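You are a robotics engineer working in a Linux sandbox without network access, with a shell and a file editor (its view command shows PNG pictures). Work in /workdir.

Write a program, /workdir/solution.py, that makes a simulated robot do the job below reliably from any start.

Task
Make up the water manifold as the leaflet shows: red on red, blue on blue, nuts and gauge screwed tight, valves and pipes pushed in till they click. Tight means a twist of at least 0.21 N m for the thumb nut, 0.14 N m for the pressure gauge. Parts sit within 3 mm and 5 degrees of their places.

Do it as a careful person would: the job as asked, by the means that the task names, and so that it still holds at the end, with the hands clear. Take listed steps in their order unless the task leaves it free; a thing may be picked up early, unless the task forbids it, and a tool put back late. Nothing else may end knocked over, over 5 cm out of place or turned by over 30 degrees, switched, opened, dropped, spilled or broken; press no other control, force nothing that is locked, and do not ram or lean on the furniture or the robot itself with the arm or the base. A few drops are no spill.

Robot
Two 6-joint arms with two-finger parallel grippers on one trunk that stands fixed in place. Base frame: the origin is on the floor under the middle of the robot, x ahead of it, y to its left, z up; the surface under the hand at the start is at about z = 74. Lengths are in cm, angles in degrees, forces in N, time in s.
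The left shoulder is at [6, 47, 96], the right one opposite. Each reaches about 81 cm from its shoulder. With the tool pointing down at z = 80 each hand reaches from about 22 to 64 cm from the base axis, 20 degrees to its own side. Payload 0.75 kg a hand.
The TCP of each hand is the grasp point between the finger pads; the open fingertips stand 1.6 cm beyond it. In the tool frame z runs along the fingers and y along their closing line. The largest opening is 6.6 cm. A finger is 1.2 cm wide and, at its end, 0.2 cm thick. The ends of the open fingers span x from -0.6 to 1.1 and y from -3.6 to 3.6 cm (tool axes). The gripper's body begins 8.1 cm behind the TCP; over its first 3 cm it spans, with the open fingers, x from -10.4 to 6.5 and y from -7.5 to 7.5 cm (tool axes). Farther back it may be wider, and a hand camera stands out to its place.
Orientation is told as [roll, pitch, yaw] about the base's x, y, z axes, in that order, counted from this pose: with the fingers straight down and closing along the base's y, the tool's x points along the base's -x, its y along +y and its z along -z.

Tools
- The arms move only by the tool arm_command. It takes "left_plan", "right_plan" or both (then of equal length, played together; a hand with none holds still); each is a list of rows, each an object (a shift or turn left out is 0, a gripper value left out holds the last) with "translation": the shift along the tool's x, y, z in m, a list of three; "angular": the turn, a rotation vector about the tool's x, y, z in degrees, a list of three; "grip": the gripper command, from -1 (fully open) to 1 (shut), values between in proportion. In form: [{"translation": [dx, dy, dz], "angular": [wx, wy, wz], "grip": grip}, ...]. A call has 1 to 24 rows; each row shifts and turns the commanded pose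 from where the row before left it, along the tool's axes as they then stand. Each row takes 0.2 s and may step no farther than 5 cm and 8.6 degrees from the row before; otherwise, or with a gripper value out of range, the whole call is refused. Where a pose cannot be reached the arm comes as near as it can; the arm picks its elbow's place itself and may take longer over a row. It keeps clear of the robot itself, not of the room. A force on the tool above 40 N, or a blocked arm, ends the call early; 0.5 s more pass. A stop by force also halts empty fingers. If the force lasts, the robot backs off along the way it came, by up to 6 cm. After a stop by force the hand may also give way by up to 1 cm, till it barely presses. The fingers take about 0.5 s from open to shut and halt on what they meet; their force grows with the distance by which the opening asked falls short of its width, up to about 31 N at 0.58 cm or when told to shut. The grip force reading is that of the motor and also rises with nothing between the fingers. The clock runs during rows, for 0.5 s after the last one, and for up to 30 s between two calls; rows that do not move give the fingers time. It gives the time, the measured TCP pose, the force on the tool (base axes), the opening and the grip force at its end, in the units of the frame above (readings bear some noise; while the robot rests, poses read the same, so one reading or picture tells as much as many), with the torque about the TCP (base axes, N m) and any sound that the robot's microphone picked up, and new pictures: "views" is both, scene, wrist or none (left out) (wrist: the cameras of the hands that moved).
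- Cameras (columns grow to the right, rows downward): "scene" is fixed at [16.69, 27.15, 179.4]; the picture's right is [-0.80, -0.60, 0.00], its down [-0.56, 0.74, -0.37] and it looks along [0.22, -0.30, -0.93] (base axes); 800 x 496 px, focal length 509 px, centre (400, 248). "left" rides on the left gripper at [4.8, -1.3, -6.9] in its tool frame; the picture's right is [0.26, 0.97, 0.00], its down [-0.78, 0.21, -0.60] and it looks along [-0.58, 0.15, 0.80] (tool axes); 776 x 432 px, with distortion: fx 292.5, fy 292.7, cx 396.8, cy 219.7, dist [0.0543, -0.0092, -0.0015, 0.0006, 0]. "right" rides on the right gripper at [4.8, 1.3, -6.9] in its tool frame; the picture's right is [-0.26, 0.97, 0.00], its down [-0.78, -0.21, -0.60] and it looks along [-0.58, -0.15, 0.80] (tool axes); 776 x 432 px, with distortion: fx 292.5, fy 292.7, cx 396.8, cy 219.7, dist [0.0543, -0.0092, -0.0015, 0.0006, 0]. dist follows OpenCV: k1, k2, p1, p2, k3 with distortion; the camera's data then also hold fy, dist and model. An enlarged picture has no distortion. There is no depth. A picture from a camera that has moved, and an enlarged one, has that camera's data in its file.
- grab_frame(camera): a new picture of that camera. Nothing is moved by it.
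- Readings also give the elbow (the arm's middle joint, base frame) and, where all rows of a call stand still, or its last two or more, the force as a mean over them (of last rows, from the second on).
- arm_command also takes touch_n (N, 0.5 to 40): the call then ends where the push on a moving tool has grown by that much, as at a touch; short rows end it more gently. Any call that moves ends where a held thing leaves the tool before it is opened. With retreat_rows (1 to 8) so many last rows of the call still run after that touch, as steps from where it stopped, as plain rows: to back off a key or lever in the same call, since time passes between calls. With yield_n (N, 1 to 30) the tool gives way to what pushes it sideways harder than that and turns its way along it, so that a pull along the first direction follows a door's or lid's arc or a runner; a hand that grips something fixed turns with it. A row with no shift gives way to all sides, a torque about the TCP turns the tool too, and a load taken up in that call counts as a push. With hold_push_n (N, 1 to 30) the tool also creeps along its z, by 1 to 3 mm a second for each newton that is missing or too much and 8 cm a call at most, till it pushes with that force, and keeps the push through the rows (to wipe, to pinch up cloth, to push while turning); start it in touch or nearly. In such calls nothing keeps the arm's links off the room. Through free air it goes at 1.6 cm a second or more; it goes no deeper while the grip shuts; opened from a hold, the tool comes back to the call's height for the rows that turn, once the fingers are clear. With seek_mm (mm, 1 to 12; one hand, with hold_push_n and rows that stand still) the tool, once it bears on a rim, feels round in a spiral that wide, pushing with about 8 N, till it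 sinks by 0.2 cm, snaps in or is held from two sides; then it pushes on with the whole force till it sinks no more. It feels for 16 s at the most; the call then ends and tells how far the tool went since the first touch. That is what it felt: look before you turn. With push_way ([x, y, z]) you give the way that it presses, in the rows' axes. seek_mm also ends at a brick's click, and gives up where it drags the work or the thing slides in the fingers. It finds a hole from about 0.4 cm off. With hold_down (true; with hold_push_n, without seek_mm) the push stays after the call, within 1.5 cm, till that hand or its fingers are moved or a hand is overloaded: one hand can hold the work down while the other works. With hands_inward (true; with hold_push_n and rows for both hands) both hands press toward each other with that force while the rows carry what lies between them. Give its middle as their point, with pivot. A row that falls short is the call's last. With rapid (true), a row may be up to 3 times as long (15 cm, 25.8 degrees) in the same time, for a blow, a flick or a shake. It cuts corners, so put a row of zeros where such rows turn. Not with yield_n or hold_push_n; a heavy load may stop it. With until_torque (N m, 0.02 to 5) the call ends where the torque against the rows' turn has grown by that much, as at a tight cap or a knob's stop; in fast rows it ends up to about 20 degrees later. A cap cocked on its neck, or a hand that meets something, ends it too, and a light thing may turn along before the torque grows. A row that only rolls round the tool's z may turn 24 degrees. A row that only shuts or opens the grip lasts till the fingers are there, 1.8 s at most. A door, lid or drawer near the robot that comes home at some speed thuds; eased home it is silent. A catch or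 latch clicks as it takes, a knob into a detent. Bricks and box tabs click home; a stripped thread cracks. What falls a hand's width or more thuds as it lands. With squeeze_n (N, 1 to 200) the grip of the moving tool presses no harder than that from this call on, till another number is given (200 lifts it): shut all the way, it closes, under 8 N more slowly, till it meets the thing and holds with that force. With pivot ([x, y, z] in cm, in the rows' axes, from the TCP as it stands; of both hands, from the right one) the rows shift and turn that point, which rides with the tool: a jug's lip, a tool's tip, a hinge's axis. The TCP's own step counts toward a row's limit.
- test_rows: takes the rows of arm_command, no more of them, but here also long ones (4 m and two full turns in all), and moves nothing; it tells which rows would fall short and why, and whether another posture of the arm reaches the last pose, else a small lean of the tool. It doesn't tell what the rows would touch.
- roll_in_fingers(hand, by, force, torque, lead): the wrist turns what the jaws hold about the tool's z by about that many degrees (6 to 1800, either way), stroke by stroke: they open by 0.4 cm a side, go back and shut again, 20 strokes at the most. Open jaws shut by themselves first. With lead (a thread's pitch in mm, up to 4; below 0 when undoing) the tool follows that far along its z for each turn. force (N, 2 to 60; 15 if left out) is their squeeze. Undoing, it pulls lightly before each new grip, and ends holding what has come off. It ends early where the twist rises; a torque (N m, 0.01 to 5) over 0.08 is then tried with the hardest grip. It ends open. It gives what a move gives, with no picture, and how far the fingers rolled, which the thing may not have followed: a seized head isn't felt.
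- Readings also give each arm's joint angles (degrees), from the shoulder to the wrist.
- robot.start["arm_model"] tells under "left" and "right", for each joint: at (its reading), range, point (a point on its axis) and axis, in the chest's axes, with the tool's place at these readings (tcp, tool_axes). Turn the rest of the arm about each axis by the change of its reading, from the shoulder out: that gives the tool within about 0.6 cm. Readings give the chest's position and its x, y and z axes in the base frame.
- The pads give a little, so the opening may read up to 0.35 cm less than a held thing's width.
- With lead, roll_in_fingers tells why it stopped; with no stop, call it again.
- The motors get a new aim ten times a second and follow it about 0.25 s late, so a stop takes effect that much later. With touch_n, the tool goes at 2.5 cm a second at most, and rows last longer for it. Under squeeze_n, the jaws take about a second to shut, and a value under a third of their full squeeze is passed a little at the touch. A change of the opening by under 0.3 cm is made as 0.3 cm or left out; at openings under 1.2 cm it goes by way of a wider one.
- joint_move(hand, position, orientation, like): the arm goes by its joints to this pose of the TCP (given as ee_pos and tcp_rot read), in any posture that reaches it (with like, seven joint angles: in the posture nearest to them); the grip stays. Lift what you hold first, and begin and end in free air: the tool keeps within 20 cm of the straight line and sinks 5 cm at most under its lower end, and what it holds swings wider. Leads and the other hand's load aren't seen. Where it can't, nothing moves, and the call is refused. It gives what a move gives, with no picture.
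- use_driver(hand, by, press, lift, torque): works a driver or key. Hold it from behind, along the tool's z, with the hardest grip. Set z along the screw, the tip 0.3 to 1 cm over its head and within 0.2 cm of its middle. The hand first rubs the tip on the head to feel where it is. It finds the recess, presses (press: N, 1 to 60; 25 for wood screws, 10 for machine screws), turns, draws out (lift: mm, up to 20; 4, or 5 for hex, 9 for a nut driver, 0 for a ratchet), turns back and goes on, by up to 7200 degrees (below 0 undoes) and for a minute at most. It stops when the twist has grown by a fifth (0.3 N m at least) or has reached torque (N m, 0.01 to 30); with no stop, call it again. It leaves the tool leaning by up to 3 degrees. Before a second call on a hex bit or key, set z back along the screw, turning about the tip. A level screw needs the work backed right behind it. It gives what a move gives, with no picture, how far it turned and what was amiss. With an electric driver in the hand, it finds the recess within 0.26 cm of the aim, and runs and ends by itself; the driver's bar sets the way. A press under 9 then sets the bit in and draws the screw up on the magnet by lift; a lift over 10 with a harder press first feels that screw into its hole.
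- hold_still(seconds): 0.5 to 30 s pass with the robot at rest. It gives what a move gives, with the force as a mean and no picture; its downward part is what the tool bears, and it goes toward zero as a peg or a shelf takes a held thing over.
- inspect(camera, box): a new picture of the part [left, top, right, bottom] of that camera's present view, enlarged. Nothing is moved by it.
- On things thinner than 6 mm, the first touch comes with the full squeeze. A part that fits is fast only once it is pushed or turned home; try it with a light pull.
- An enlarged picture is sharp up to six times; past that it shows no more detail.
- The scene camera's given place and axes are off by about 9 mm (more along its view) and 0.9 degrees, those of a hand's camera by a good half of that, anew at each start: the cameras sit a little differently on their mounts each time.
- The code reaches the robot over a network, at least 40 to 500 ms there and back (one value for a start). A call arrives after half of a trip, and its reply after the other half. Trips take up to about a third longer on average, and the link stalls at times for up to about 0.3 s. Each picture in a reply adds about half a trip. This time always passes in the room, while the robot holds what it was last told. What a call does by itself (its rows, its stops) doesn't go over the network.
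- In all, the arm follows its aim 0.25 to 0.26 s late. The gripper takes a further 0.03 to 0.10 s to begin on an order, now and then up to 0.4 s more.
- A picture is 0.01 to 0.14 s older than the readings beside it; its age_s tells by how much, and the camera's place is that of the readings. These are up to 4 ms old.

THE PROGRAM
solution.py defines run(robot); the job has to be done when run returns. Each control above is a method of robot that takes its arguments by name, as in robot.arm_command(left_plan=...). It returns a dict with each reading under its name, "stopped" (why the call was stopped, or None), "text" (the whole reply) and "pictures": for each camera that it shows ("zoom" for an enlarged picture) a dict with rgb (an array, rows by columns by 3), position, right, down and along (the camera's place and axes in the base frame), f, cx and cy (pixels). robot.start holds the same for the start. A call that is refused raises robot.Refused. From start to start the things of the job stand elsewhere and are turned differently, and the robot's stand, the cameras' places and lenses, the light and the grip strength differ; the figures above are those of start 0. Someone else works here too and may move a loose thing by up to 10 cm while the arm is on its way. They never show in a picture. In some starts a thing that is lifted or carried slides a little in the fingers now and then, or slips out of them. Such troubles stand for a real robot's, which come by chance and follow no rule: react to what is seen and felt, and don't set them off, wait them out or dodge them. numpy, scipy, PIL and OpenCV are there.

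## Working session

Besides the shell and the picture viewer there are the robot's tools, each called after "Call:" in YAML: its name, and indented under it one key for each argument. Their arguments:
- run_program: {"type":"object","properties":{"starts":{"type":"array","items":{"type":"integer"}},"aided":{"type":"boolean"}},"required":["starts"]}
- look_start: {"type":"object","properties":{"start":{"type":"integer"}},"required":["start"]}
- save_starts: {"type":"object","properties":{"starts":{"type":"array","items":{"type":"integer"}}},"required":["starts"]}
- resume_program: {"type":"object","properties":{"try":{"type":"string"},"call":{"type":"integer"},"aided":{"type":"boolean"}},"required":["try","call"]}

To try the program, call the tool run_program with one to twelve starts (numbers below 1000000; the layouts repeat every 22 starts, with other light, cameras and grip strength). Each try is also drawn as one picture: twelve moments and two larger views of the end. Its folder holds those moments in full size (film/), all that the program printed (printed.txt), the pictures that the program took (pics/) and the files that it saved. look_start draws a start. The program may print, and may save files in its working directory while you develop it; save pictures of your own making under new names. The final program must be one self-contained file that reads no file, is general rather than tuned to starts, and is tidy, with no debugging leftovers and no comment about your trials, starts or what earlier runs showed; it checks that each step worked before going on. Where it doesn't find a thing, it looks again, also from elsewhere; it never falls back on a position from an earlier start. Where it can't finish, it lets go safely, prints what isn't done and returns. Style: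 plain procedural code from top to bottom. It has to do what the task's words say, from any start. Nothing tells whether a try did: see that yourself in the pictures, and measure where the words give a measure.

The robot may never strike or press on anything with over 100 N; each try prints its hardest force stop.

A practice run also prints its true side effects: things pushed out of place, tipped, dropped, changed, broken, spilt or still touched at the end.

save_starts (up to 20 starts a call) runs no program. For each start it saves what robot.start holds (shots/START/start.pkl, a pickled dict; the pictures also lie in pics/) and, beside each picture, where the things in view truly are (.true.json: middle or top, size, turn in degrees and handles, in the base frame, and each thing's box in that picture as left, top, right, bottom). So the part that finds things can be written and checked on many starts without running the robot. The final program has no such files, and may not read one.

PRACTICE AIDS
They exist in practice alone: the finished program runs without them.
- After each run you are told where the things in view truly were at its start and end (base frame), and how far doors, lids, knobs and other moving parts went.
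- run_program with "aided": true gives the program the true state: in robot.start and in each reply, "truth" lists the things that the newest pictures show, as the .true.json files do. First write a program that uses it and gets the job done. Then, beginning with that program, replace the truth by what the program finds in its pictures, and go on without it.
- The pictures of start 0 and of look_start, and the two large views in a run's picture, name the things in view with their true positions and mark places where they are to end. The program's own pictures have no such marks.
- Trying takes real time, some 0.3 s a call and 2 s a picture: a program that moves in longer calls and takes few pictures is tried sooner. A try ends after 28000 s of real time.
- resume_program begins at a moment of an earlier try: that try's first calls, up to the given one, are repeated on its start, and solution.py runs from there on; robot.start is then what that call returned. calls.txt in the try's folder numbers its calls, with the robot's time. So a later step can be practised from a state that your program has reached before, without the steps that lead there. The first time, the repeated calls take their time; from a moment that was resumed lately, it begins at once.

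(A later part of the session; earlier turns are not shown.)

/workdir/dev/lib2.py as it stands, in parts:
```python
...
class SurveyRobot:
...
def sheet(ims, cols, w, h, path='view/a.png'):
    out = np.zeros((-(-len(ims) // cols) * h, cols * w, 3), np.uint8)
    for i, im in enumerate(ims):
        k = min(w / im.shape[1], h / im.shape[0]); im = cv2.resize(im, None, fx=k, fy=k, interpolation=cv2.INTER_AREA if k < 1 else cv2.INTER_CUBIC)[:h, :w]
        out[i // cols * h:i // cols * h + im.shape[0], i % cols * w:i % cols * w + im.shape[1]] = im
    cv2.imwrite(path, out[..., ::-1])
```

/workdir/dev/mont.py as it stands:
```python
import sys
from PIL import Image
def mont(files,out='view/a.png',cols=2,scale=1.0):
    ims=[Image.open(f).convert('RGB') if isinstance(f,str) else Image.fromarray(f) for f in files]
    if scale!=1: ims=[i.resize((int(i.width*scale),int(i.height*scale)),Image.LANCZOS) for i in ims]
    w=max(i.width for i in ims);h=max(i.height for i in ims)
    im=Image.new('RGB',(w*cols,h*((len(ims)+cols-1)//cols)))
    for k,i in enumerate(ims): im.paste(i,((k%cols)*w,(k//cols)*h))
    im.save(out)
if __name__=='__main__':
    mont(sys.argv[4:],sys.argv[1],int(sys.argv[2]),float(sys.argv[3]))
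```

```bash
cd /workdir && cat src/i_plan.py
```

```text
# ---------------------------------------------------------------- planning grasps and hand-overs

LEAST_REACH_LEFT, RISE, REGRASP_COST = 2.6, 4.0, 14.0
LEANS = (-90, -75, -60, -50, -40, -30, -20, -10, 0, 10, 20, 30, 40, 50, 60, 75, 90)
FULL_TURN = range(0, 360, 15)
# For each kind: its width between the fingers, the opening to come with, and the axis about which it is round or long.
GRIP = {'valve': (2.45, 3.9, Z), 'pipe': (1.5, 3.2, Z), 'nut': (3.1, 4.5, Z), 'gauge': (4.8, 6.4, Z),
        'header': (2.4, 5.0, X), 'bar': (2.4, 3.8, Y), 'board': (3.04, 4.4, Z)}


def pinch(point, azimuth, lean, roll=0):
    """The tool's pose, in a part's frame, in which the pads meet at this point."""
    return pose(point, turn(Z * azimuth) @ turn(X * roll) @ tool_rotation(0, lean)) @ pose(-PAD * (abs(lean) > 0, 1, 1))


def closes_freely(shape, tool, width):
    """Whether nothing that sticks out of the part gets between the fingers."""
    x, y, z = apply(inverse(tool), shape.edges[:, :3]).T
    x0, x1, inner, _ = finger_section(z)
    between = (z < 1.85) & (x > x0 - 0.25) & (x < x1 + 0.25) & (np.abs(y) < OPEN / 2)
    return not (between & (np.abs(y) > width / 2 + inner + 0.15)).any()


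@cache
def grasps_of(kind, colour):
    """The ways to hold a part: tool poses in its frame with their costs, and the turns that leave the part the same."""
    spins = [np.eye(4)]
    if kind == 'header':
        ways = [((0.3, 0, 2.5), azimuth, lean, roll, (lean / 30) ** 2 + (roll / 25) ** 2)
                for azimuth in (0, 180) for lean in LEANS[3:-3] for roll in range(-50, 51, 10)]
    elif kind == 'bar':
        spins.append(flat_pose(0, 0, 0, 180))
        ways = [((0, y, 1.15 + abs(roll) / 40), 90, lean, roll, (lean / 30) ** 2 + abs(y) / 2 + (roll / 4) ** 2)
                for y in (-3, 0, 3) for lean in LEANS[3:-3] for roll in (-14, -7, 0, 7, 14)]
    elif kind == 'board':
        ways = [((x, y, BOARD_HEIGHT + 1.2), azimuth, lean, 0, (lean / 15) ** 2) for x in (-STUD_X, STUD_X)
                for y in (-ROW_Y, ROW_Y) for azimuth in (90, 270) for lean in LEANS[4:-4]]
    elif kind == 'valve':
        ways = [((0, 0, z), azimuth, lean, 0, (lean / 25) ** 2 + (z < 6) / 2)
                for z in (5.9, 6.8) for azimuth in FULL_TURN for lean in LEANS]
    else:
        spins = [flat_pose(0, 0, 0, azimuth) for azimuth in FULL_TURN]
        heights = {'pipe': (6.0, 7.4), 'nut': (1.25,), 'gauge': (3.2,)}[kind]
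        ways = [((0, 0, z), 0, lean, 0, (lean / 25) ** 2 + (z > 7)) for z in heights for lean in LEANS]
    if kind in SUNK or kind == 'nut':
        ways = [way for way in ways if closes_freely(shape_of(kind, colour), pinch(*way[:4]), GRIP[kind][0] + 0.1)]
    return Record(tools=np.array([pinch(*way[:4]) for way in ways]), costs=np.array([way[4] for way in ways]),
                  spins=np.array(spins))


def posture_costs(arm, tools):
    """How awkward each of these tool poses is for the arm; infinite where it can't get there."""
    joints, left = true_joints(arm, tools)
    joints = joints - arm.errors[OFFSETS]
    inside = np.minimum(joints - JOINT_LOW, JOINT_HIGH - joints).min(-1)
    cost = (np.maximum(6.5 - left, 0) / 1.6) ** 2 + (np.maximum(25 - joints[..., 4], 0) / 8) ** 2
    cost += (np.maximum(25 - inside, 0) / 15) ** 2 + (np.maximum(left - 25, 0) / 6) ** 2
    return np.where((inside > 6) & (joints[..., 4] > 10) & (left > LEAST_REACH_LEFT), cost, np.inf), joints


def reach_costs(arm, tools):
    """The cost of coming down to each of these tool poses from above."""
    (low, low_joints), (high, high_joints) = posture_costs(arm, tools), posture_costs(arm, pose(Z * RISE) @ tools)
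    camera_rise = tools[..., 2, :3] @ arm.mount[:3, 2]
    cost = (low + high) / 2 + (np.maximum(camera_rise + 0.6, 0) / 0.3) ** 2
    return np.where(np.abs(high_joints - low_joints).max(-1) < 45, cost, np.inf)


@cache
def room_of_part(kind, colour, up):
    """A room with nothing but the part, afloat, with this direction of its own upward; and the part's pose in it."""
    at = pose(Z * (TABLE + 16), Rotation.align_vectors([Z], [up])[0].as_matrix())
    return make_room([make_thing(kind, colour, at)]), at


def grasp_costs(room, arm, part, at, tools):
    """The cost of taking or leaving the part, at this pose, with each of the tool poses given in its frame."""
    costs = reach_costs(arm, at @ tools)
    reached = np.isfinite(costs)
    if room is not None and reached.any():
        opening, (own_room, afloat) = GRIP[part.kind][1], room_of_part(part.kind, part.colour, tuple(at[2, :3].round(1)))
        balls = hand_balls(opening)
        gaps = np.minimum(hand_clearance(room, arm, at @ tools[reached], opening),
                          1.6 * clearance(own_room, spread_out(afloat @ tools[reached], balls[:, :3]), balls[:, 3]))
        costs[reached] += np.where(gaps > 0.25, 1 / np.maximum(gaps, 0.25) ** 2, np.inf)
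    return costs


def make_place(base, at, depth=0.0, cost=0.0):
    """A place for a part: on what, where on that, and how deep it has to be lowered into it."""
    return Record(base=base, at=at, depth=depth, cost=cost, seat=False)


def pose_of(place):
    return place.base.pose @ place.at


def place_costs(room, arm, part, place, holds):
    """The costs of the holds (tool poses in the part's frame) at a place, for each spin of the part."""
    costs = grasp_costs(room, arm, part, pose_of(place), grasps_of(part.kind, part.colour).spins[:, None] @ holds)
    if place.seat and part.kind in TIGHT:
        costs[:, holds[:, 2, 2] > -0.985] = np.inf
    return costs


def free_holes(job, part):
    """The empty holes in the trays that can keep this part upright."""
    taken, places = np.array([thing.pose[:3, 3] for thing in without(standing(job), [part])]), []
    for tray in of_kind(job, 'tray') * (part.kind in SUNK):
        for kind, slot, hole in tray_slots(tray.colour):
            fits = hole and (kind != 'gauge' or part.kind == 'gauge')
            if fits and norm(taken - apply(tray.pose, slot[:3, 3]), axis=1).min() > 1.5:
                depth = SUNK[part.kind] + 1.2 * (part.kind == 'gauge' != kind)
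                places += [make_place(tray, flat_pose(*slot[:2, 3], TRAY_HEIGHT - depth, yaw), depth, (kind != part.kind) / 2)
                           for yaw in range(0, 360, 45 if part.kind == 'valve' else 360)]
    return places


def flat_rests(job, room, part, most=70):
    """Clear flat spots on the trays and on the table between them where the part can lie as it lay."""
    (left, right), places = of_kind(job, 'tray'), []
    skin = skin_of(part.kind, part.colour)
    for _ in range(40 * most):
        ends = [apply(tray.pose, (job.random.uniform(-14, 14), 0, 0)) for tray in (left, right)]
        spot = ends[0] + job.random.uniform() * (ends[1] - ends[0])
        at = pose(spot, turn(Z * job.random.uniform(0, 360)) @ part.attitude)
        points = apply(at, skin)
        tops = top_at(room, points)
        lift = Z * (tops.max() - points[:, 2].min())
        if np.ptp(tops) < 0.1 and clearance(room, points + lift + Z * 0.3) > 1.2:
            base = base_under(job, spot)
            places.append(make_place(base, inverse(base.pose) @ shifted(at, lift), cost=1 + 20 * stands_loosely(part)))
            if len(places) == most:
                break
    return places


def covers(thing, point):
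    local = apply(inverse(thing.pose), point)[:2]
    return bool((local > thing.shape.low[:2]).all() and (local < thing.shape.high[:2]).all())


def base_under(job, point):
    return next((thing for thing in standing(job) if thing.kind in ('tray', 'board') and covers(thing, point)), job.things[0])


def stands_loosely(part):
    return part.kind in SUNK and part.attitude[2, 2] > 0.9


def plan_route(job, part, goals, with_rests):
    """The cheapest way to bring a part to one of the goals, by way of rests where one grasp won't do.

    Gives the first arm and grasp, and all places with the cost that is left once the part is there.
    """
    room, grasps = make_room(without(standing(job), group_of(job, part))), grasps_of(part.kind, part.colour)
    rests = free_holes(job, part) + flat_rests(job, room, part) if with_rests else []
    places, doubt = goals + rests, job.doubt * job.random.random((2, len(grasps.costs)))
    costs = np.array([[place_costs(room, arm, part, place, grasps.tools).min(0) for place in places] for arm in job.arms])
    fees = np.array([place.cost + REGRASP_COST * (index >= len(goals)) for index, place in enumerate(places)])
    left = np.where(np.arange(len(places)) < len(goals), fees, np.inf)
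    for _ in range(4):
        onward = (costs + left[:, None]).min(1) + grasps.costs + doubt
        left[len(goals):] = ((costs + onward[:, None]).min((0, 2)) + fees)[len(goals):]
    picks = np.array([grasp_costs(room, arm, part, part.pose, grasps.spins[:, None] @ grasps.tools) for arm in job.arms])
    totals = picks + onward[:, None]
    arm, spin, grasp = np.unravel_index(totals.argmin(), totals.shape)
    return Record(part=part, cost=totals.min(), arm=job.arms[arm], spin=grasps.spins[spin], hold=grasps.tools[grasp],
                  places=places, left=left, room=room)


def best_route(job, parts, goals):
    """The cheapest route of any of these parts."""
    routes = [plan_route(job, part, goals, False) for part in parts]
    if min(route.cost for route in routes) > 1.3 * REGRASP_COST:
        routes = [plan_route(job, part, goals, True) for part in parts]
    route = min(routes, key=lambda route: route.cost)
    if not np.isfinite(route.cost):
        raise Setback(f'no way to carry the {name_of(route.part)} was found')
    return route


def best_place(arm, route):
    """Where to bring the part as it truly sits in the hand, and with which spin."""
    holds = inverse(arm.hold)[None]
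    totals = np.array([place_costs(route.room, arm, arm.held, place, holds)[:, 0] for place in route.places]) + route.left[:, None]
    place, spin = np.unravel_index(totals.argmin(), totals.shape)
    if not np.isfinite(totals.min()):
        raise Setback(f'the {name_of(arm.held)} sits badly in the hand')
    return route.places[place], grasps_of(arm.held.kind, arm.held.colour).spins[spin]


def make_seats():
    """The parts' places on the board in the leaflet's order, each with the seat under it and how deep it goes in."""
    def seat(kind, colour, x, y, z, depth, under=None):
        return Record(kind=kind, colour=colour, at=flat_pose(x, y, BOARD_HEIGHT + z), depth=depth, under=under,
                      part=None, done=False)

    headers = {colour: seat('header', colour, 0, side * ROW_Y, 0, 0.94) for colour, side in SIDE.items()}
    clamped = STUD_TOP - BOARD_HEIGHT - BLOCK_HEIGHT
    bars = [seat('bar', None, x, 0, BLOCK_HEIGHT, clamped) for x in (-STUD_X, STUD_X)]
    nuts = [seat('nut', None, x, 0, BLOCK_HEIGHT + 1.2, clamped - 1.2) for x in (-STUD_X, STUD_X)]
    gauge = seat('gauge', None, GAUGE_X, ROW_Y, GAUGE_PORT_TOP - 1.0, 1.0, headers[BLUE])
    valves = [seat('valve', colour, x, side * ROW_Y, PORT_TOP - SUNK['valve'], SUNK['valve'], headers[colour])
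              for colour, side in SIDE.items() for x in PORT_X]
    pipes = [seat('pipe', valve.colour, *valve.at[:2, 3], PORT_TOP + VALVE_TOP - SUNK['valve'] - SUNK['pipe'], SUNK['pipe'], valve)
             for valve in valves]
    return [*headers.values(), *bars, *nuts, gauge, *valves, *pipes]


def place_of(job, seat):
    """A seat as a place on the part under it, or on the board while that is missing."""
    on_part = seat.under and seat.under.part
    place = make_place(on_part or of_kind(job, 'board')[0], inverse(seat.under.at) @ seat.at if on_part else seat.at, seat.depth)
    place.seat = seat
    return place
```

```bash
cd /workdir && cat src/j_skills.py
```

```text
# ---------------------------------------------------------------- taking and putting parts

LOAD, STROKE = {'header': 1.0}, 145


def look_at(job, arm, thing, slack=None, member=None):
    """Looks at a thing, and more widely if it isn't found at once. Gives the view."""
    for widening in (1, 3):
        view, share = look(job, arm, thing, widening * np.array(slack_of(thing) if slack is None else slack), member)
        if share > SEEN:
            return view
    raise Setback(f'the {name_of(thing)} is not where it was')


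def hover_height(job, arm, tool, least):
    """How far above a tool pose the hand and its load are safe even if they arrive a little off."""
    rises = np.arange(least, 16, 0.5)
    gaps = load_clearance(make_room(standing(job)), arm, np.array([shifted(tool, Z * (rise - 1.2)) for rise in rises]))
    return rises[np.argmax(np.r_[gaps[:-1] > 1.3, True])]


def grip(job, arm, part, hold):
    """Brings the open fingers round a part, guided by the hand camera, and shuts them."""
    width, opening, _ = GRIP[part.kind]
    for other in without(job.arms, [arm]):
        park(job, other)
    set_opening(job, arm, opening)
    rise = hover_height(job, arm, part.pose @ hold, 2.0)
    travel(job, arm, raised(arm, part.pose @ hold, rise))
    for _ in range(4):
        look_at(job, arm, part)
        above = raised(arm, part.pose @ hold, rise)
        far = miss_of(arm, above) > 0.6
        settle(job, arm, above, 0.15)
        if not far:
            break
    if rise > RISE:
        settle(job, arm, shifted(part.pose @ hold, Z * RISE), 0.2)
    glide(job, arm, shifted(part.pose @ hold, Z * 0.3), step=0.8)
    look_at(job, arm, part)
    settle(job, arm, part.pose @ hold, 0.12)
    if miss_of(arm, part.pose @ hold) > 0.45:
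        raise Setback(f'the fingers did not get round the {name_of(part)}')
    set_opening(job, arm, 0)
    debug('gripped', arm.width, base_twist(part.pose @ hold, tool_pose(arm)))  #dbg
    if abs(arm.width + 0.05 - width) > 0.4:
        raise Setback(f'the fingers missed the {name_of(part)}')
    arm.hold = inverse(tool_pose(arm)) @ part.pose
    arm.hold[1, 3] -= apply(arm.hold @ hold, PAD)[1]


def still_held(arm):
    if arm.width < GRIP[arm.held.kind][0] - 0.6:
        part, arm.held = arm.held, None
        part.lost = True
        raise Setback(f'the {name_of(part)} slipped out of the fingers')


def check_load(job, arm, view):
    still_held(arm)
    if see_held(job, arm, view) < SEEN and see_held(job, arm, view, 4.0) < SEEN:
        raise Setback(f'the {name_of(arm.held)} is not seen in the hand')


def take(job, route):
    arm, part = route.arm, route.part
    part.pose = part.pose @ route.spin
    grip(job, arm, part, route.hold)
    sunk = max(top_at(route.room, part.pose[:3, 3]) - part.pose[2, 3], 0) * (part.kind in SUNK)
    arm.lag_covariance = arm.lag_covariance + lag_doubt(LOAD.get(part.kind, 0.3))
    arm.held, part.base, above = part, None, shifted(tool_pose(arm), Z * (sunk + 1.8))
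    glide(job, arm, above, step=0.8)
    settle(job, arm, above, 0.4)
    check_load(job, arm, look(job, arm)[0])


def tool_over(arm, place, spin, rise):
    return shifted(pose_of(place) @ spin, Z * rise) @ inverse(arm.hold)


def height_over(arm, place):
    return (arm.held.pose[:3, 3] - pose_of(place)[:3, 3])[2]


def look_at_place(job, arm, place):
    check_load(job, arm, look_at(job, arm, root_of(place.base), member=place.base.base and place.base))


def aim(job, arm, place, spin, rise, tolerance):
    """Brings the held part to this height over its place by looking and correcting."""
    for _ in range(4):
        look_at_place(job, arm, place)
        goal = tool_over(arm, place, spin, rise)
        miss = miss_of(arm, goal)
        debug('aim', miss)  #dbg
        settle(job, arm, goal, tolerance)
        if miss < 3 * tolerance:
            break


def lower(job, arm, place, spin, rise):
    """Lowers the held part gently; gives how much too high it stays."""
    glide(job, arm, tool_over(arm, place, spin, rise), step=0.4, free=False)
    debug('lower to', rise, 'at', height_over(arm, place), base_twist(tool_over(arm, place, spin, rise), tool_pose(arm)), joint_lag(arm) - arm.bias)  #dbg
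    return height_over(arm, place) - rise


def wiggle(job, arm, place, spin, rise):
    """Presses the held part lightly on its place and feels round in a small spiral; gives how much too high it stays."""
    goal = tool_over(arm, place, spin, rise)
    offsets = [turn(Z * 60 * row) @ X * radius for row, radius in enumerate(np.linspace(0.15, 0.4, 18))] + [0 * X]
    follow(job, arm, [joints_to_read(arm, shifted(goal, offset)) for offset in offsets], free=False)
    debug('wiggle to', rise, 'at', height_over(arm, place), base_twist(goal, tool_pose(arm)), joint_lag(arm) - arm.bias)  #dbg
    return height_over(arm, place) - rise


def get_bearings(job, arm, things):
    """Learns the errors of an arm's readings from its own fingertips and from views of these things."""
    for width in (3.0, OPEN):
        set_opening(job, arm, width)
        calibrate_camera(job, arm)
    for thing in things:
        way = (centre_of(thing) - arm.shoulder) * (1, 1, 0)
        spot = arm.shoulder + unit(way) * np.clip(norm(way) - 14, 25, 50)
        travel(job, arm, pose(spot, tool_rotation(np.degrees(np.arctan2(way[1], way[0])))))
        if look(job, arm)[1] < SEEN:
            raise Setback(f'the {arm.name} hand camera does not see the {name_of(thing)}')
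    park(job, arm)


def enter(job, arm, place, spin):
    """Starts the held part in its place, and tries again where it lands on the rim."""
    goal = tool_over(arm, place, spin, 0)
    travel(job, arm, raised(arm, goal, hover_height(job, arm, goal, place.depth + 1.5)))
    aim(job, arm, place, spin, place.depth + 1.5, 0.2)
    for _ in range(6):
        aim(job, arm, place, spin, place.depth + 0.4, 0.1)
        if place.depth == 0 or any(move(job, arm, place, spin, place.depth - 0.8) < 0.45 for move in (lower, wiggle)):
            return
        glide(job, arm, tool_over(arm, place, spin, place.depth + 0.6), step=0.5)
    raise Setback(f'the {name_of(arm.held)} did not go in')


def let_go(job, arm, place):
    part = arm.held
    set_opening(job, arm, GRIP[part.kind][1])
    part.base, arm.held = place.base, None
    arm.lag_covariance = arm.lag_covariance + lag_doubt(LOAD.get(part.kind, 0.3))


def press(job, arm, goal, force):
    """Commands the joints beyond a tool pose by as much as gives this downward force there."""
    joints = joints_to_read(arm, goal)
    beyond = -force * np.degrees(jacobian(arm.shoulder, joints)[2]) / 100 / STIFFNESS
    aim_now = arm.joints + joint_lag(arm) - arm.bias
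    return follow(job, arm, np.linspace(aim_now, joints + beyond, 4)[1:], free=False)


def clicked(job):
    return 'snap' in job.heard or 'click' in job.heard


def push_home(job, arm, place, spin):
    """Pushes the held part into its socket, harder and harder till it clicks."""
    goal = tool_over(arm, place, spin, 0)
    for force in (3, 9, 15, 21, 27, 32):
        reply = press(job, arm, goal, force)
        debug('press', force, 'at', height_over(arm, place), base_twist(goal, tool_pose(arm)), joint_lag(arm) - arm.bias, reply[arm.name + '_force'], arm.width)  #dbg
        if clicked(job) or reply['short']:
            break
    press(job, arm, tool_pose(arm), 0)
    return clicked(job)


def swivel(job, arm, place):
    """Turns the held valve in its socket till its handle points as the leaflet shows."""
    for _ in range(4):
        look_at_place(job, arm, place)
        error = yaw_of(inverse(pose_of(place)) @ arm.held.pose)
        debug('swivel', error, height_over(arm, place))  #dbg
        if abs(error) < 1.3:
            return
        glide(job, arm, about(pose_of(place), (0, 0, 0, 0, 0, -error)) @ tool_pose(arm), free=False)


def roll(job, arm, angle, step, grip=None, **options):
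    """Sets the grip, if one is given, and rolls the tool about its own axis."""
    count = int(abs(angle) / step) + 1
    rows = [{'grip': grip}] * (grip is not None) + [{'angular': [0, 0, float(angle / count)]}] * count
    reply = job.robot.arm_command(**{arm.name + '_plan': rows}, **options)
    take_readings(job, reply)
    arm.command = arm.command @ flat_pose(0, 0, 0, angle)
    if reply['stopped']:
        forget_command(arm)
    return reply


def centre_on(job, arm, part, place, height):
    """Looks how far a part is screwed in and sets the open hand upright on its axis; gives what is left to go."""
    look_at(job, arm, part, (0.04, 0.04, 0.25, 0.3, 0.3, 0))
    left = (part.pose - pose_of(place))[2, 3]
    azimuth = yaw_of(tool_pose(arm) @ pose(rotation=TOOL_DOWN))
    settle(job, arm, pose(part.pose[:3, 3] + Z * (height - 0.3 * left), tool_rotation(azimuth)), 0.12)
    debug('centred, left', left)  #dbg
    return left


def screw_down(job, arm, place):
    """Turns the held part down its thread with a light grip, stroke by stroke, then tight with a firm one."""
    part, height = arm.held, (tool_pose(arm) - arm.held.pose)[2, 3]
    open_grip, wanted = grip_for(GRIP[part.kind][1]), 1.4 * TIGHT[part.kind] + 0.07
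    roll(job, arm, -STROKE - arm.joints[5], 23.9, squeeze_n=7)
    roll(job, arm, STROKE - arm.joints[5], 23.9, until_torque=0.12)
    let_go(job, arm, place)
    part.pose = shifted(pose_of(place), Z * (part.pose - pose_of(place))[2, 3])
    for stroke in range(16):
        roll(job, arm, -STROKE - arm.joints[5], 23.9, open_grip)
        if stroke % 3 == 0 and centre_on(job, arm, part, place, height) < -0.2:
            break
        reply = roll(job, arm, STROKE - arm.joints[5], 23.9, 1, until_torque=0.12)
        debug('stroke', stroke, height_over(Record(held=Record(pose=tool_pose(arm))), place), arm.width, reply[arm.name + '_ft_torque'])  #dbg
        part.pose = shifted(part.pose, Z * -0.08)
        if reply['stopped']:
            break
    roll(job, arm, -STROKE / 2 - arm.joints[5], 23.9, open_grip)
    centre_on(job, arm, part, place, height)
    set_opening(job, arm, 0, squeeze_n=200)
    twist = 0.0
    for _ in range(60):
        roll(job, arm, np.clip((wanted - twist) / STIFFNESS[5] + 0.5, 0.8, 2.5), 3)
        twist = np.mean([job.robot.hold_still(seconds=0.5)[arm.name + '_ft_torque'][2] for _ in range(2)])
        debug('twist', twist, arm.joints[5], joint_lag(arm)[5], arm.width)  #dbg
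        if twist > wanted:
            break
    roll(job, arm, -joint_lag(arm)[5], 3)
    set_opening(job, arm, GRIP[part.kind][1])
    return twist > wanted


def put(job, arm, place, spin):
    """Puts the held part in a place, makes it fast there if that is its seat, and looks how it sits."""
    part, job.heard = arm.held, ''
    enter(job, arm, place, spin)
    save_state(job)  #dbg
    if place.seat and part.kind in TIGHT:
        done = screw_down(job, arm, place)
    else:
        done = push_home(job, arm, place, spin) if place.seat and part.kind in SUNK else lower(job, arm, place, spin, -0.5) < 0.75
        if place.seat and part.kind == 'valve':
            swivel(job, arm, place)
        let_go(job, arm, place)
    glide(job, arm, shifted(tool_pose(arm), Z * 3), step=0.8)
    part.pose = pose_of(place) @ spin
    look_at(job, arm, part, (0.08, 0.08, 0.2, 0.6, 0.6, slack_of(part)[5]))
    say('put', name_of(part), done, pose_twist(inverse(pose_of(place) @ spin) @ part.pose))  #dbg
    part.pose[2, 3] = pose_of(place)[2, 3]
    if place.seat:
        part.seat, place.seat.part = place.seat, part
```

```bash
cd /workdir && cat src/k_find.py dev/c2.py dev/lib2.py dev/aid.py dev/e14.py dev/e10.py dev/ed.py dev/build.sh
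```

```text
# ---------------------------------------------------------------- finding things

ZOOM = 3
TELLING = np.where(np.isin(sorted(LOOKS), (RED, BLUE)), 2.0, 1.0)
# The ways in which each kind can rest: how far it is tipped over, and how far it is rolled about its own z.
RESTS = {'valve': [(0, 0), (180, 0), (90, 70), (90, 125), (90, 180), (90, 235), (90, 290)],
         'pipe': [(0, 0), (180, 0), (90, 0)], 'nut': [(0, 0), (180, 0), (90, 0)],
         'gauge': [(0, 0), (180, 0), (50, 0), (90, 0)], 'bar': [(0, 0), (90, 90)], 'header': [(0, 0), (90, 0), (-90, 0)]}


def grid_over(x, y, z):
    return np.stack(np.meshgrid(x, y, z, indexing='ij'), -1).reshape(-1, 3)


def balanced(view, fingers=()):
    """The view with its colours corrected so that the table's wood has its usual colour."""
    pixels = project(view, grid_over(np.arange(32, 68), np.arange(-55, 60), TABLE))
    wood = np.median(look_up(view.rgb, pixels[None, in_view(view, pixels)])[0], 0)
    view.features, view.fingers = colour_features(view.rgb * (LOOKS[WOOD][0] / wood).astype(np.float32)), list(fingers)
    return view


def scene_view(robot):
    """A sharp view from the scene camera, put together from enlarged pictures with their exposures matched."""
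    plain = robot.grab_frame(camera='scene')['pictures']['scene']
    size = np.array(plain['rgb'].shape[1::-1])
    whole = dict(plain, dist=None, rgb=cv2.resize(plain['rgb'], size * ZOOM), **{key: ZOOM * plain[key] for key in ('f', 'cx', 'cy')})
    for tile in product(range(ZOOM), repeat=2):
        (left, top), (right, bottom) = (np.multiply(tile, size // ZOOM - 1) + [(0, 0), size // ZOOM + 3]).tolist()
        part = robot.inspect(camera='scene', box=[left, top, right, bottom])['pictures']['zoom']
        gain = np.median(plain['rgb'][top:bottom, left:right] / (cv2.resize(part['rgb'], (right - left, bottom - top)) + 0.5), (0, 1))
        scale = whole['f'] / part['f']
        shift = [whole[key] - 0.5 - scale * (part[key] - 0.5) for key in ('cx', 'cy')]
        cv2.warpAffine(np.clip(part['rgb'] * gain, 0, 255).astype(np.uint8), np.c_[scale * np.eye(2), shift], size * ZOOM,
                       whole['rgb'], borderMode=cv2.BORDER_TRANSPARENT)
    return balanced(make_view(whole))


def patch_of(view, others, middle, half, cell):
    """A level square of the view, cell by cell: how much better each material fits there than the things known."""
    offsets = np.arange(-round(half / cell), round(half / cell) + 1) * cell
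    points, eye = middle + grid_over(offsets, offsets, 0), view.pose[:3, 3]
    pixels, rays = project(view, points), unit(points - eye)
    distance, expected, _ = cast(others, eye, rays)
    features = look_up(view.features, pixels.reshape(len(offsets), -1, 2)).reshape(-1, 1, 3)
    density = np.exp(-0.5 * (((features - COLOUR) / SPREAD) ** 2).sum(-1)) / SPREAD.prod(1)
    likeness = density / (density + 0.08 * density.max(1, keepdims=True) + 0.3)
    explained = likeness[np.arange(len(rays)), expected]
    shown = in_view(view, pixels) & (expected != PAPER) & (expected != HAND)
    gains = (likeness - np.maximum(explained, 0.4)[:, None]) / 0.6 * shown[:, None] * TELLING
    return Record(eye=eye, rays=rays, side=len(offsets), gains=gains.astype(np.float32), distance=distance,
                  expected=expected, shown=shown)


def extent_of(view, group):
    """The middle of some things, half the side of the level square that they cover in the view, and a fitting cell size."""
    corners, eye = np.concatenate([box_corners(thing) for thing in group]), view.pose[:3, 3]
    middle = corners.mean(0)
    cast_down = eye + (corners - eye) * (middle - eye)[2] / np.minimum((corners - eye)[:, 2:], -1)
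    half = norm(cast_down - middle, axis=1).max()
    return middle, half, np.clip(half / 24, 0.2, 1.2)


def evidence(view, group, others):
    """How much of the view is better explained with these things than without, and how much of it they cover (cm2)."""
    middle, half, cell = extent_of(view, group)
    patch = patch_of(view, others, middle, half, cell)
    distance, material, _ = cast(group, patch.eye, patch.rays)
    seen = np.flatnonzero((distance < patch.distance + 0.05) & (material != patch.expected) & patch.shown)
    return patch.gains[seen, material[seen]].sum() * cell ** 2, len(seen) * cell ** 2


def moved_copies(group, at):
    """Copies of things, moved together so that the first has this pose."""
    return [make_thing(thing.kind, thing.colour, at @ inverse(group[0].pose) @ thing.pose) for thing in group]


def rest_poses(thing, spot):
    """The poses in which a thing can lie or stand at a spot, in all directions."""
    skin, poses = skin_of(thing.kind, thing.colour), []
    for tip, roll in RESTS.get(thing.kind, [(0, 0)]):
        same_all_round = tip % 180 == 0 and thing.kind in ('pipe', 'nut', 'gauge')
        for yaw in range(0, 360, 360 if same_all_round else 15 if thing.kind in TIGHT or thing.kind in SUNK else 6):
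            rotation = turn(Z * yaw) @ turn(X * tip) @ turn(Z * roll)
            points = skin @ rotation.T
            poses.append(pose(spot - np.r_[points.mean(0)[:2], points[:, 2].min()], rotation))
    return poses


def sweep(view, group, others, spot, reach):
    """Tries a group of things in every rest pose at every place near a spot; gives the best scores with their poses."""
    rests = [moved_copies(group, at) for at in rest_poses(group[0], spot)]
    middle = extent_of(view, rests[0])[0]
    half = max(extent[1] + norm(extent[0] - middle) for extent in (extent_of(view, rest) for rest in rests[::5]))
    cell = np.clip(half / 24, 0.25, 1.2)
    margin = round(reach / cell)
    patch = patch_of(view, others, middle, half + (margin + 2) * cell, cell)
    side, found = patch.side - 2 * margin, []
    gains = patch.gains.T.reshape(-1, patch.side, patch.side).copy()
    rays = patch.rays.reshape(patch.side, -1, 3)[margin:-margin, margin:-margin].reshape(-1, 3)
    for rest in rests:
        distance, material, _ = (values.reshape(side, side) for values in cast(rest, patch.eye, rays))
        inside = np.isfinite(distance).astype(np.float32)
        masks = {index: (material == index).astype(np.float32) for index in set(material.flat) - {WOOD, ANY}}
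        ring = cv2.dilate(inside, np.ones((7, 7))) - cv2.dilate(inside, np.ones((3, 3)))
        alike = sum(np.maximum(gains[index], 0) * mask.sum() for index, mask in masks.items())
        scores = sum(cv2.matchTemplate(gains[index], mask, cv2.TM_CCORR) for index, mask in masks.items())
        scores -= cv2.matchTemplate(alike, ring / ring.sum(), cv2.TM_CCORR)
        for _ in range(2):
            x, y = np.unravel_index(scores.argmax(), scores.shape)
            found.append((scores[x, y] * cell ** 2, shifted(rest[0].pose, np.array([x - margin, y - margin, 0]) * cell)))
            scores[max(x - 10, 0):x + 11, max(y - 10, 0):y + 11] = -np.inf
    return found


def best_apart(found, most):
    """The best scored poses, no two of them alike."""
    chosen = []
    for score, at in sorted(found, key=lambda pair: -pair[0]):
        if score > 0.5 and len(chosen) < most and all(max(np.divide(gap(at, other), (2.5, 40))) > 1 for other in chosen):
            chosen.append(at)
    return chosen


def rest_on(room, thing, eye, tilts=(0,)):
    """Slides a thing along the line of sight till it lies on what is under it, at the tilt that brings it lowest."""
    skin, options = skin_of(thing.kind, thing.colour), []
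    middle, rises = apply(thing.pose, skin.mean(0)), np.arange(-14, 14, 0.05)
    sight, across = (eye - middle) / (eye - middle)[2], np.cross(Z, thing.pose[:3, :3] @ GRIP.get(thing.kind, [Z])[-1])
    for tilt in tilts:
        at = about(pose(middle), np.r_[0, 0, 0, across * tilt]) @ thing.pose
        points = apply(at, skin[::len(skin) // 150 + 1]) + rises[:, None, None] * sight
        rise = rises[(points[..., 2] >= top_at(room, points)).all(1).argmax()]
        options.append((rise + 0.02 * abs(tilt), shifted(at, rise * sight)))
    return min(options, key=lambda option: option[0])[1]


def try_pose(view, room, group, others, at, hole=None):
    """Fits a group of things to the view, starting from a pose in a hole or on the open ground, and scores the result."""
    copies, eye, kind = moved_copies(group, at), view.pose[:3, 3], group[0].kind
    tilt = 8 * (abs(at[2, 2]) < 0.95)
    for scale in (1, 0.4):
        if not hole:
            copies = moved_copies(group, rest_on(room, copies[0], eye, range(-36, 37, 4) if tilt and scale == 1 else (0,)))
        spread = np.diag([0.15 if hole else 0.6] * 2 + [0.3 * bool(hole), tilt, tilt, 15 if kind in SUNK else 2.5])
        if tilt:
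            spread[3:, 2] = 2 * tilt * copies[0].pose[:3, :3] @ GRIP[kind][2]
        result = fit(view, copies, [freedom(copies, pose(centre_of(copies[0])), scale * spread)], others, [0])
        copies = moved_copies(group, result.poses[0])
    return Record(thing=group[0], copies=copies, hole=hole, share=result.share)


def holes_for(job, part):
    """The tray holes and the seats into which a lost part may have slid."""
    seats = [place_of(job, seat) for seat in job.seats if (seat.kind, seat.colour, seat.part) == (part.kind, part.colour, None)]
    return [place for place in seats + free_holes(job, part) if not is_lost(place.base)]


def trials_for(job, view, room, thing, spots, reach):
    """The likeliest poses of a lost thing in a view."""
    group, known = group_of(job, thing), standing(job) + view.fingers
    holes = holes_for(job, thing)
    scores = [evidence(view, moved_copies(group, pose_of(hole)), known)[0] for hole in holes]
    trials = [try_pose(view, room, group, known, pose_of(hole), hole) for hole, score in zip(holes, scores)
              if score > max(0.5, 0.8 * max(scores))]
    count = sum(other.lost and other.shape is thing.shape for other in job.things)
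    for coarse in best_apart([pair for spot in spots for pair in sweep(view, group, known, spot, reach)], 2 * count + 1):
        middle = centre_of(moved_copies(group, coarse)[0])
        for at in best_apart(sweep(view, group, known, np.r_[middle[:2], TABLE], 0.25 * reach), 2):
            trials.append(try_pose(view, room, group, known, at))
    return trials


def find(job, view, spots, reach, kinds=SOLIDS):
    """Looks for the lost things of these kinds within reach of the spots, and keeps the best matches first."""
    room = make_room(standing(job))
    room.tops = cv2.erode(room.tops, np.ones((5, 5)))
    lost = {name_of(thing): thing for thing in job.things if thing.lost and thing.kind in kinds}
    trials = [trial for thing in lost.values() for trial in trials_for(job, view, room, thing, spots, reach)]
    while trials:
        for trial in trials:
            trial.gain, trial.area = evidence(view, trial.copies, standing(job) + view.fingers)
            trial.score = trial.gain * (trial.share + 0.3 + 0.2 * bool(trial.hole))
        best = max(trials, key=lambda trial: trial.score)
        trials = without(trials, [best])
        thing = next((thing for thing in job.things if thing.lost and thing.shape is best.thing.shape), None)
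        big = best.area > 100
        debug('trial', name_of(best.thing), bool(thing), best.hole and best.hole.base.kind, best.gain, best.area, best.share, best.copies[0].pose[:3, 3], best.copies[0].pose[2, :3])  #dbg
        if thing and best.gain > max(0.2 * best.area, 1.5) and (big or best.share > SEEN) and on_table(job, best.copies[0]):
            move_group(job, thing, best.copies[0].pose @ inverse(thing.pose))
            thing.lost = False
            if thing.kind not in BASES:
                come_to_rest(thing, best.hole or make_place(base_under(job, centre_of(thing)), None))
        trials = [trial for trial in trials if trial.gain > 1.5
                  and any(thing.lost and thing.shape is trial.thing.shape for thing in job.things)]


def front_line(job):
    """The x of the trays' front ends, behind which the table is sure to be."""
    return min([box_corners(tray)[:, 0].min() for tray in of_kind(job, 'tray') if not tray.lost], default=0)


def on_table(job, thing):
    return centre_of(thing)[0] > front_line(job) - 6


def check_places(job, view):
    """Fits the scene camera and all things to the view together; things that are not in their places are lost."""
    things = standing(job)
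    loose = [thing for thing in top_down(job) if not thing.seat]
    freedoms = [freedom(group_of(job, thing), pose(centre_of(thing)), slack_of(thing) * (1, 1, 0, 1, 1, 1) * (4 if thing.kind in BASES else 0.5))
                for thing in loose]
    result = fit(view, things, [freedom(things, view.pose, (0.5, 0.5, 0.9, 0.6, 0.6, 0.6))] + freedoms, most=4000)
    job.camera = view.pose = inverse(result.moves[0]) @ view.pose
    poses = inverse(result.moves[0]) @ result.poses
    for thing in loose:
        if result.shares[index_of(things, thing)] > SEEN or thing.kind in BASES:
            move_group(job, thing, poses[index_of(things, thing)] @ inverse(thing.pose))
    for thing in top_down(job):
        if thing.kind != 'tray' and not is_lost(thing) and not (thing.seat and thing.kind in (*SUNK, *TIGHT)):
            group = group_of(job, thing)
            gain, area = evidence(view, group, without(standing(job), group))
            debug('check', name_of(thing), gain, area, result.shares[index_of(things, thing)])  #dbg
            if area > 2 and gain < (-0.3 if result.shares[index_of(things, thing)] > 0.6 else 0.1) * area:
                lose(thing)


def survey(job):
    """Finds everything with the scene camera, while the arms are parked."""
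    view = scene_view(job.robot)
    view.pose = view.pose if job.camera is None else job.camera
    find(job, view, grid_over((40, 70), (-40, 0, 40), TABLE), 22, BASES)
    check_places(job, view)
    find(job, view, grid_over((40, 70), (-40, 0, 40), TABLE), 22, BASES)
    find(job, view, grid_over((36, 66), np.arange(-60, 61, 30), TABLE), 16)


def make_things():
    """The things of the job, all still to be found. The parts are looked for in their trays first."""
    table, board, leaflet = (make_thing(kind, None, pose(Z * TABLE)) for kind in ('table', 'board', 'leaflet'))
    things = [table, board, leaflet]
    for colour in SIDE:
        tray = make_thing('tray', colour, table.pose)
        things.append(tray)
        for kind, slot, hole in tray_slots(colour):
            things.append(make_thing(kind, colour if kind in ('header', 'valve', 'pipe') else None, tray.pose @ slot))
            come_to_rest(things[-1], make_place(tray, slot, SUNK[kind] if hole else 0.0))
    for thing in things:
        thing.lost = thing.kind in BASES
    return things


exec(open('/workdir/dev/lib2.py').read())
VERB='-v' in sys.argv
if not VERB: debug=lambda *a:None
def survey_job(s):
    r=SurveyRobot(s); job=Record(robot=r,arms=[make_arm(r.start,n) for n in('left','right')],things=make_things(),random=np.random.default_rng(0),doubt=0,seats=make_seats(),camera=None,heard='')
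    survey(job); return job
def compare(job,truth):
    A=[];B=[];N=[]
    for t in truth:
        c=[p for p in standing(job) if p.kind==KIND[t['name']]]
        if not c: continue
        p=min(c,key=lambda p:norm(centre_of(p)-t['centre'])); A.append(centre_of(p));B.append(t['centre']);N.append(p)
    A,B=np.array(A),np.array(B); M,_=cv2.estimateAffinePartial2D(A[:,:2],B[:,:2],method=cv2.LMEDS); k=norm(M[:,0]); R=M[:,:2]/k
    d=B-np.c_[(A[:,:2]-A[:,:2].mean(0))@R.T+np.median(B[:,:2]-(A[:,:2]-A[:,:2].mean(0))@R.T,0),A[:,2]]
    return 'shift',(B-A).mean(0)[:2],'scale %.3f'%k,'yaw %.1f'%yaw_of(R),'med %.2f'%np.median(norm(d,axis=1)),[(name_of(p),e.round(1).tolist()) for p,e in zip(N,d) if norm(e)>.55]
if __name__=='__main__':
  ims=[]
  for s in map(int,[a for a in sys.argv[1:] if a!='-v']):
    t0=time.time(); job=survey_job(s)
    print(s,'%.0fs'%(time.time()-t0),'lost',[name_of(t) for t in job.things if t.lost],*compare(job,job.robot.start['truth']))
    pickle.dump({k:v for k,v in vars(job).items() if k!='robot'},open(f'/tmp/job{s}.pkl','wb'))
    v=scene_view(job.robot); v.pose=job.camera; ims.append(crop(v,overlay(v,standing(job)),np.concatenate([box_corners(t) for t in standing(job) if t.kind not in('table','leaflet')]),10))
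  sheet(ims,2,950,800)
import sys, pickle, json, glob, time, os
os.chdir('/workdir'); sys.path.insert(0,'/workdir/dev')
from PIL import Image
OFFLINE=1
for n in sorted(glob.glob('src/*.py'))+['dev/aid.py']: exec(compile(open(n).read(), n, 'exec'), globals())
from mont import mont
def truth_of(s):
    tr=json.load(open(f'shots/{s}/pics/000_scene.true.json'))
    return tr if isinstance(tr,list) else [v for v in tr.values() if isinstance(v,list)][0]
class SurveyRobot:
    def __init__(s, n):
        s.d = pickle.load(open(glob.glob(f'runs/*_start{n}/survey.pkl')[-1], 'rb'))
        s.start = dict(pickle.load(open(f'shots/{n % 22}/start.pkl', 'rb')), pictures=dict(pickle.load(open(f'shots/{n % 22}/start.pkl', 'rb'))['pictures'], scene=s.d['scene']), truth=s.d['truth'])
    def grab_frame(s, camera): return {'pictures': {'scene': s.d['scene']}}
    def inspect(s, camera, box):
        return {'pictures': {'zoom': min(s.d['tiles'], key=lambda t: abs(t[0][0] - box[0]) + abs(t[0][1] - box[1]))[1]}}
def crop(view, im, points, pad=20):
    p = project(view, np.array(points, float)); a = np.maximum(p.min(0) - pad, 0).astype(int); b = (p.max(0) + pad).astype(int)
    return im[a[1]:b[1], a[0]:b[0]]
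def sheet(ims, cols, w, h, path='view/a.png'):
    out = np.zeros((-(-len(ims) // cols) * h, cols * w, 3), np.uint8)
    for i, im in enumerate(ims):
        k = min(w / im.shape[1], h / im.shape[0]); im = cv2.resize(im, None, fx=k, fy=k, interpolation=cv2.INTER_AREA if k < 1 else cv2.INTER_CUBIC)[:h, :w]
        out[i // cols * h:i // cols * h + im.shape[0], i % cols * w:i % cols * w + im.shape[1]] = im
    cv2.imwrite(path, out[..., ::-1])

import pickle, time
np.set_printoptions(precision=2, suppress=True, linewidth=200)
LOG = []
class Proxy:
    def __init__(s, robot): PROXY[0] = s; s.r = robot; s.start = robot.start; s.Refused = robot.Refused; s.n = 0; s.t = 0
    def __getattr__(s, name):
        def call(**k):
            r = getattr(s.r, name)(**k); s.n += 1; s.t = r.get('time_s', s.t)
            LOG.append((name, k, {a: b for a, b in r.items() if a != 'pictures'}))
            if r.get('stopped') or r.get('heard'): say(name, 'stopped:', r.get('stopped'), 'heard:', r.get('heard'))
            return r
        return call
KIND = {'manifold backboard': 'board', 'hot header': 'header', 'cold header': 'header', 'clamp bar': 'bar', 'shutoff valve': 'valve', 'branch pipe': 'pipe', 'thumb nut': 'nut'}
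def world_from_truth(truth):
    g = lambda n: [t for t in truth if t['name'] == n][0]
    things = [make_thing('table', None, pose((0, 0, 74)))]
    b = g('manifold backboard'); things.append(make_thing('board', None, flat_pose(*b['centre'][:2], 74, b['yaw'])))
    for n, c in (('hot header', RED), ('cold header', BLUE)):
        h = g(n); tray = make_thing('tray', c, flat_pose(*h['centre'][:2], 74, h['yaw']) @ pose((-.65, 0, 0))); things.append(tray)
        for kind, slot, hole in tray_slots(c):
            t = make_thing(kind, c if kind in ('header', 'valve', 'pipe') else None, tray.pose @ slot); t.base = tray; things.append(t)
    return things
def overlay(view, group, others=(), scale=1):
    im = cv2.resize(view.rgb, None, fx=scale, fy=scale, interpolation=cv2.INTER_CUBIC) if scale != 1 else view.rgb.copy()
    e = visible_edges(view, group, others, most=4000)
    if len(e.points):
        o, s = edge_offsets(view, e, 2)
        ok = ((np.abs(o) < 1.3) & (s > 0)).any(1)
        for u, k in zip(e.pixels, ok):
            c = ((u + .5) * scale - .5)
            cv2.circle(im, (int(c[0] * 16), int(c[1] * 16)), 10 if scale < 2 else 16, (0, 255, 0) if k else (255, 0, 255), -1, cv2.LINE_AA, 4)
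    return im
def zoom_at(job, arm, point, half=40):
    cam = camera_pose(arm, arm.errors); p = job.robot.start['pictures'][arm.name]
    u = cv2.projectPoints(apply(inverse(cam), point)[None].astype(float), np.zeros(3), np.zeros(3), np.array([[p['f'], 0, p['cx']], [0, p['fy'], p['cy']], [0, 0, 1]]), np.array(p['dist']))[0].ravel()
    b = [int(np.clip(u[0] - half * 1.8, 0, 776 - half * 3.6)), int(np.clip(u[1] - half, 0, 432 - half * 2))]
    v = make_view(job.robot.inspect(camera=arm.name, box=b + [b[0] + int(half * 3.6), b[1] + 2 * half])['pictures']['zoom'])
    v.pose = cam @ inverse(arm.read @ arm.mount) @ v.pose
    return v

import sys
DBG = open('debug.txt', 'w') if 'OFFLINE' not in globals() else sys.stdout
PROXY = [None]
def fmt(a):
    if isinstance(a, float): return '%.2f' % a
    return str(a)
def debug(*a):
    p = PROXY[0]
    print(f'#{p.n} {p.t:.0f}s' if p else '', *map(fmt, a), file=DBG, flush=True)
def say(*a):
    p = PROXY[0]
    debug('==', *a); print(f'#{p.n} {p.t:.0f}s' if p else '', *map(fmt, a))
SHAPES = {id(shape_of(k, c)): (k, c) for k in SOLIDS for c in ((RED, BLUE) if k in ('header', 'valve', 'pipe', 'tray') else (-1, 1) if 'finger' in k else (None,))}
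def snap(view, group, others=(), more=None):
    if PROXY[0]:
        raw = view.rgb
        with open('cases.pkl', 'ab') as f: pickle.dump((PROXY[0].n, more, view.pose, [(getattr(t, 'kind', None) or SHAPES[id(t.shape)][0], getattr(t, 'colour', None) or SHAPES[id(t.shape)][1], t.pose) for t in group], [(t.kind, t.colour, t.pose) for t in others], LOG[-1][2].get('truth')), f)
        if more: view.rgb = getattr(view, 'drawn', raw)
        view.drawn = overlay(view, group, others); view.rgb = raw
        cv2.imwrite(f'v{PROXY[0].n:04d}.jpg', view.drawn[..., ::-1], [1, 85])
def save_state(job):
    r, job.robot = job.robot, None
    pickle.dump(job, open(f'state_{r.n}.pkl', 'wb')); job.robot = r
def load_state(robot, path):
    job = pickle.load(open('/workdir/runs/' + path, 'rb')); job.robot = robot; job.heard = ''
    robot.n = int(path.split('_')[-1][:-4])
    for t in job.things: t.shape = shape_of(t.kind, t.colour); t.pose = pose(t.pose[:3, 3], Rotation.from_matrix(t.pose[:3, :3]).as_matrix())
    for a in job.arms:
        if not hasattr(a, 'lag_covariance'): a.lag_covariance = lag_doubt(.5); a.play = PLAY.copy()
    return job
def run(robot):
    robot = Proxy(robot)
    job = Record(robot=robot, arms=[make_arm(robot.start, n) for n in ('left', 'right')], heard='')
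    for arm in job.arms:
        p = parking_pose(arm)
        r = robot.joint_move(hand=arm.name, position=p[:3, 3].tolist(), orientation=Rotation.from_matrix(p[:3, :3] @ TOOL_DOWN).as_euler('xyz', True).tolist())
    r = robot.grab_frame(camera='scene'); out = {'scene': r['pictures']['scene'], 'truth': robot.start['truth'], 'tiles': []}
    for x in (0, 266, 532):
        for y in (0, 165, 330):
            box = [x, y, x + 266, y + 165]
            z = robot.inspect(camera='scene', box=box)
            out['tiles'].append((box, z['pictures']['zoom']))
    pickle.dump(out, open('survey.pkl', 'wb'))
RESUME = None
def brief(r): return {k: v for k, v in r.items() if k not in ('pictures', 'truth', 'text') and not k.startswith(('left_', 'right_', 'chest'))}
def run(robot):
    robot = Proxy(robot)
    if RESUME: job = load_state(robot, RESUME)
    else:
        job = Record(robot=robot, arms=[make_arm(robot.start, n) for n in ('left', 'right')], things=world_from_truth(robot.start['truth']), random=np.random.default_rng(0), doubt=0, seats=make_seats())
        g = of_kind(job, 'gauge')[0]; g.pose = pose((67.1, -37.2, 74)); g.base = None
    board = of_kind(job, 'board')[0]
    try:
        if not RESUME:
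            for arm in job.arms:
                p = parking_pose(arm)
                r = robot.joint_move(hand=arm.name, position=p[:3, 3].tolist(), orientation=Rotation.from_matrix(p[:3, :3] @ TOOL_DOWN).as_euler('xyz', True).tolist())
                take_readings(job, r); arm.command = p; say(brief(r), joint_lag(arm), r[arm.name + '_joint angles'])
            for arm, tray in zip(job.arms, of_kind(job, 'tray')): get_bearings(job, arm, [tray, board])
            save_state(job)
        for seat in job.seats[:5]:
            while seat.part is None:
                route = best_route(job, [p for p in job.things if p.kind == seat.kind and p.colour == seat.colour and not p.seat], [place_of(seat, board)])
                arm, part = route.arm, route.part
                say('take', name_of(part), arm.name, route.cost)
                take(job, route)
                place, spin = best_place(arm, route)
                enter(job, arm, place, spin)
                save_state(job)
                if part.kind in TIGHT and place.seat: return
                short = lower(job, arm, place, spin, -0.5)
                release(job, arm, place)
                part.pose = pose_of(place) @ spin
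                look_at(job, arm, part)
                say('put', name_of(part), short - 0.5, pose_twist(inverse(pose_of(place) @ spin) @ part.pose))
                if place.seat: part.seat, seat.part = seat, part
                save_state(job)
    finally:
        pickle.dump(LOG, open('z.pkl', 'wb'))
def edit(p,*pairs):
    s=open(p).read()
    for a,b in zip(pairs[::2],pairs[1::2]):
        assert s.count(a)==1, (s.count(a),a)
        s=s.replace(a,b)
    open(p,'w').write(s)
def redo(p,start,end,new):
    s=open(p).read(); i=s.index(start); j=s.index(end,i+1) if end else len(s)
    open(p,'w').write(s[:i]+new+s[j:])
#!/bin/bash
# usage: build.sh [extra dev files...]
cd /workdir; cat src/*.py "$@" > solution.py; python3 -c "import ast;ast.parse(open('/workdir/solution.py').read())" && wc -l solution.py
```

```bash
cd /workdir && cat > /tmp/v.py <<'E'
exec(open('/workdir/dev/lib2.py').read())
ims=[SurveyRobot(s).d['scene']['rgb'] for s in range(23,33)]
sheet(ims,3,660,410)
for s in range(23,33):
    p=SurveyRobot(s).d['scene']; print(s,p['position'],p['along'],p['f'],p.get('dist'))
E
python3 /tmp/v.py
```

```text
23 [ 31.19  79.75 144.62] [ 0.13 -0.72 -0.68] 493.3 None
24 [ 22.6   26.77 179.79] [ 0.17 -0.24 -0.96] 470.4 None
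25 [ 10.72  40.14 214.65] [ 0.23 -0.17 -0.96] 681.4 None
26 [  4.47  23.41 217.08] [ 0.28 -0.05 -0.96] 681.4 None
27 [  7.81  10.65 216.24] [ 0.27 -0.1  -0.96] 681.4 None
28 [ 20.67  29.92 180.05] [ 0.23 -0.14 -0.96] 498.6 None
29 [ 25.56  14.57 186.28] [ 0.15 -0.13 -0.98] 575.9 None
30 [ 20.23  15.89 187.27] [ 0.22 -0.1  -0.97] 681.4 None
31 [ 22.98  13.89 185.81] [ 0.21 -0.07 -0.97] 657.0 None
32 [ 20.54  24.58 179.05] [ 0.18 -0.27 -0.95] 479.9 None
```

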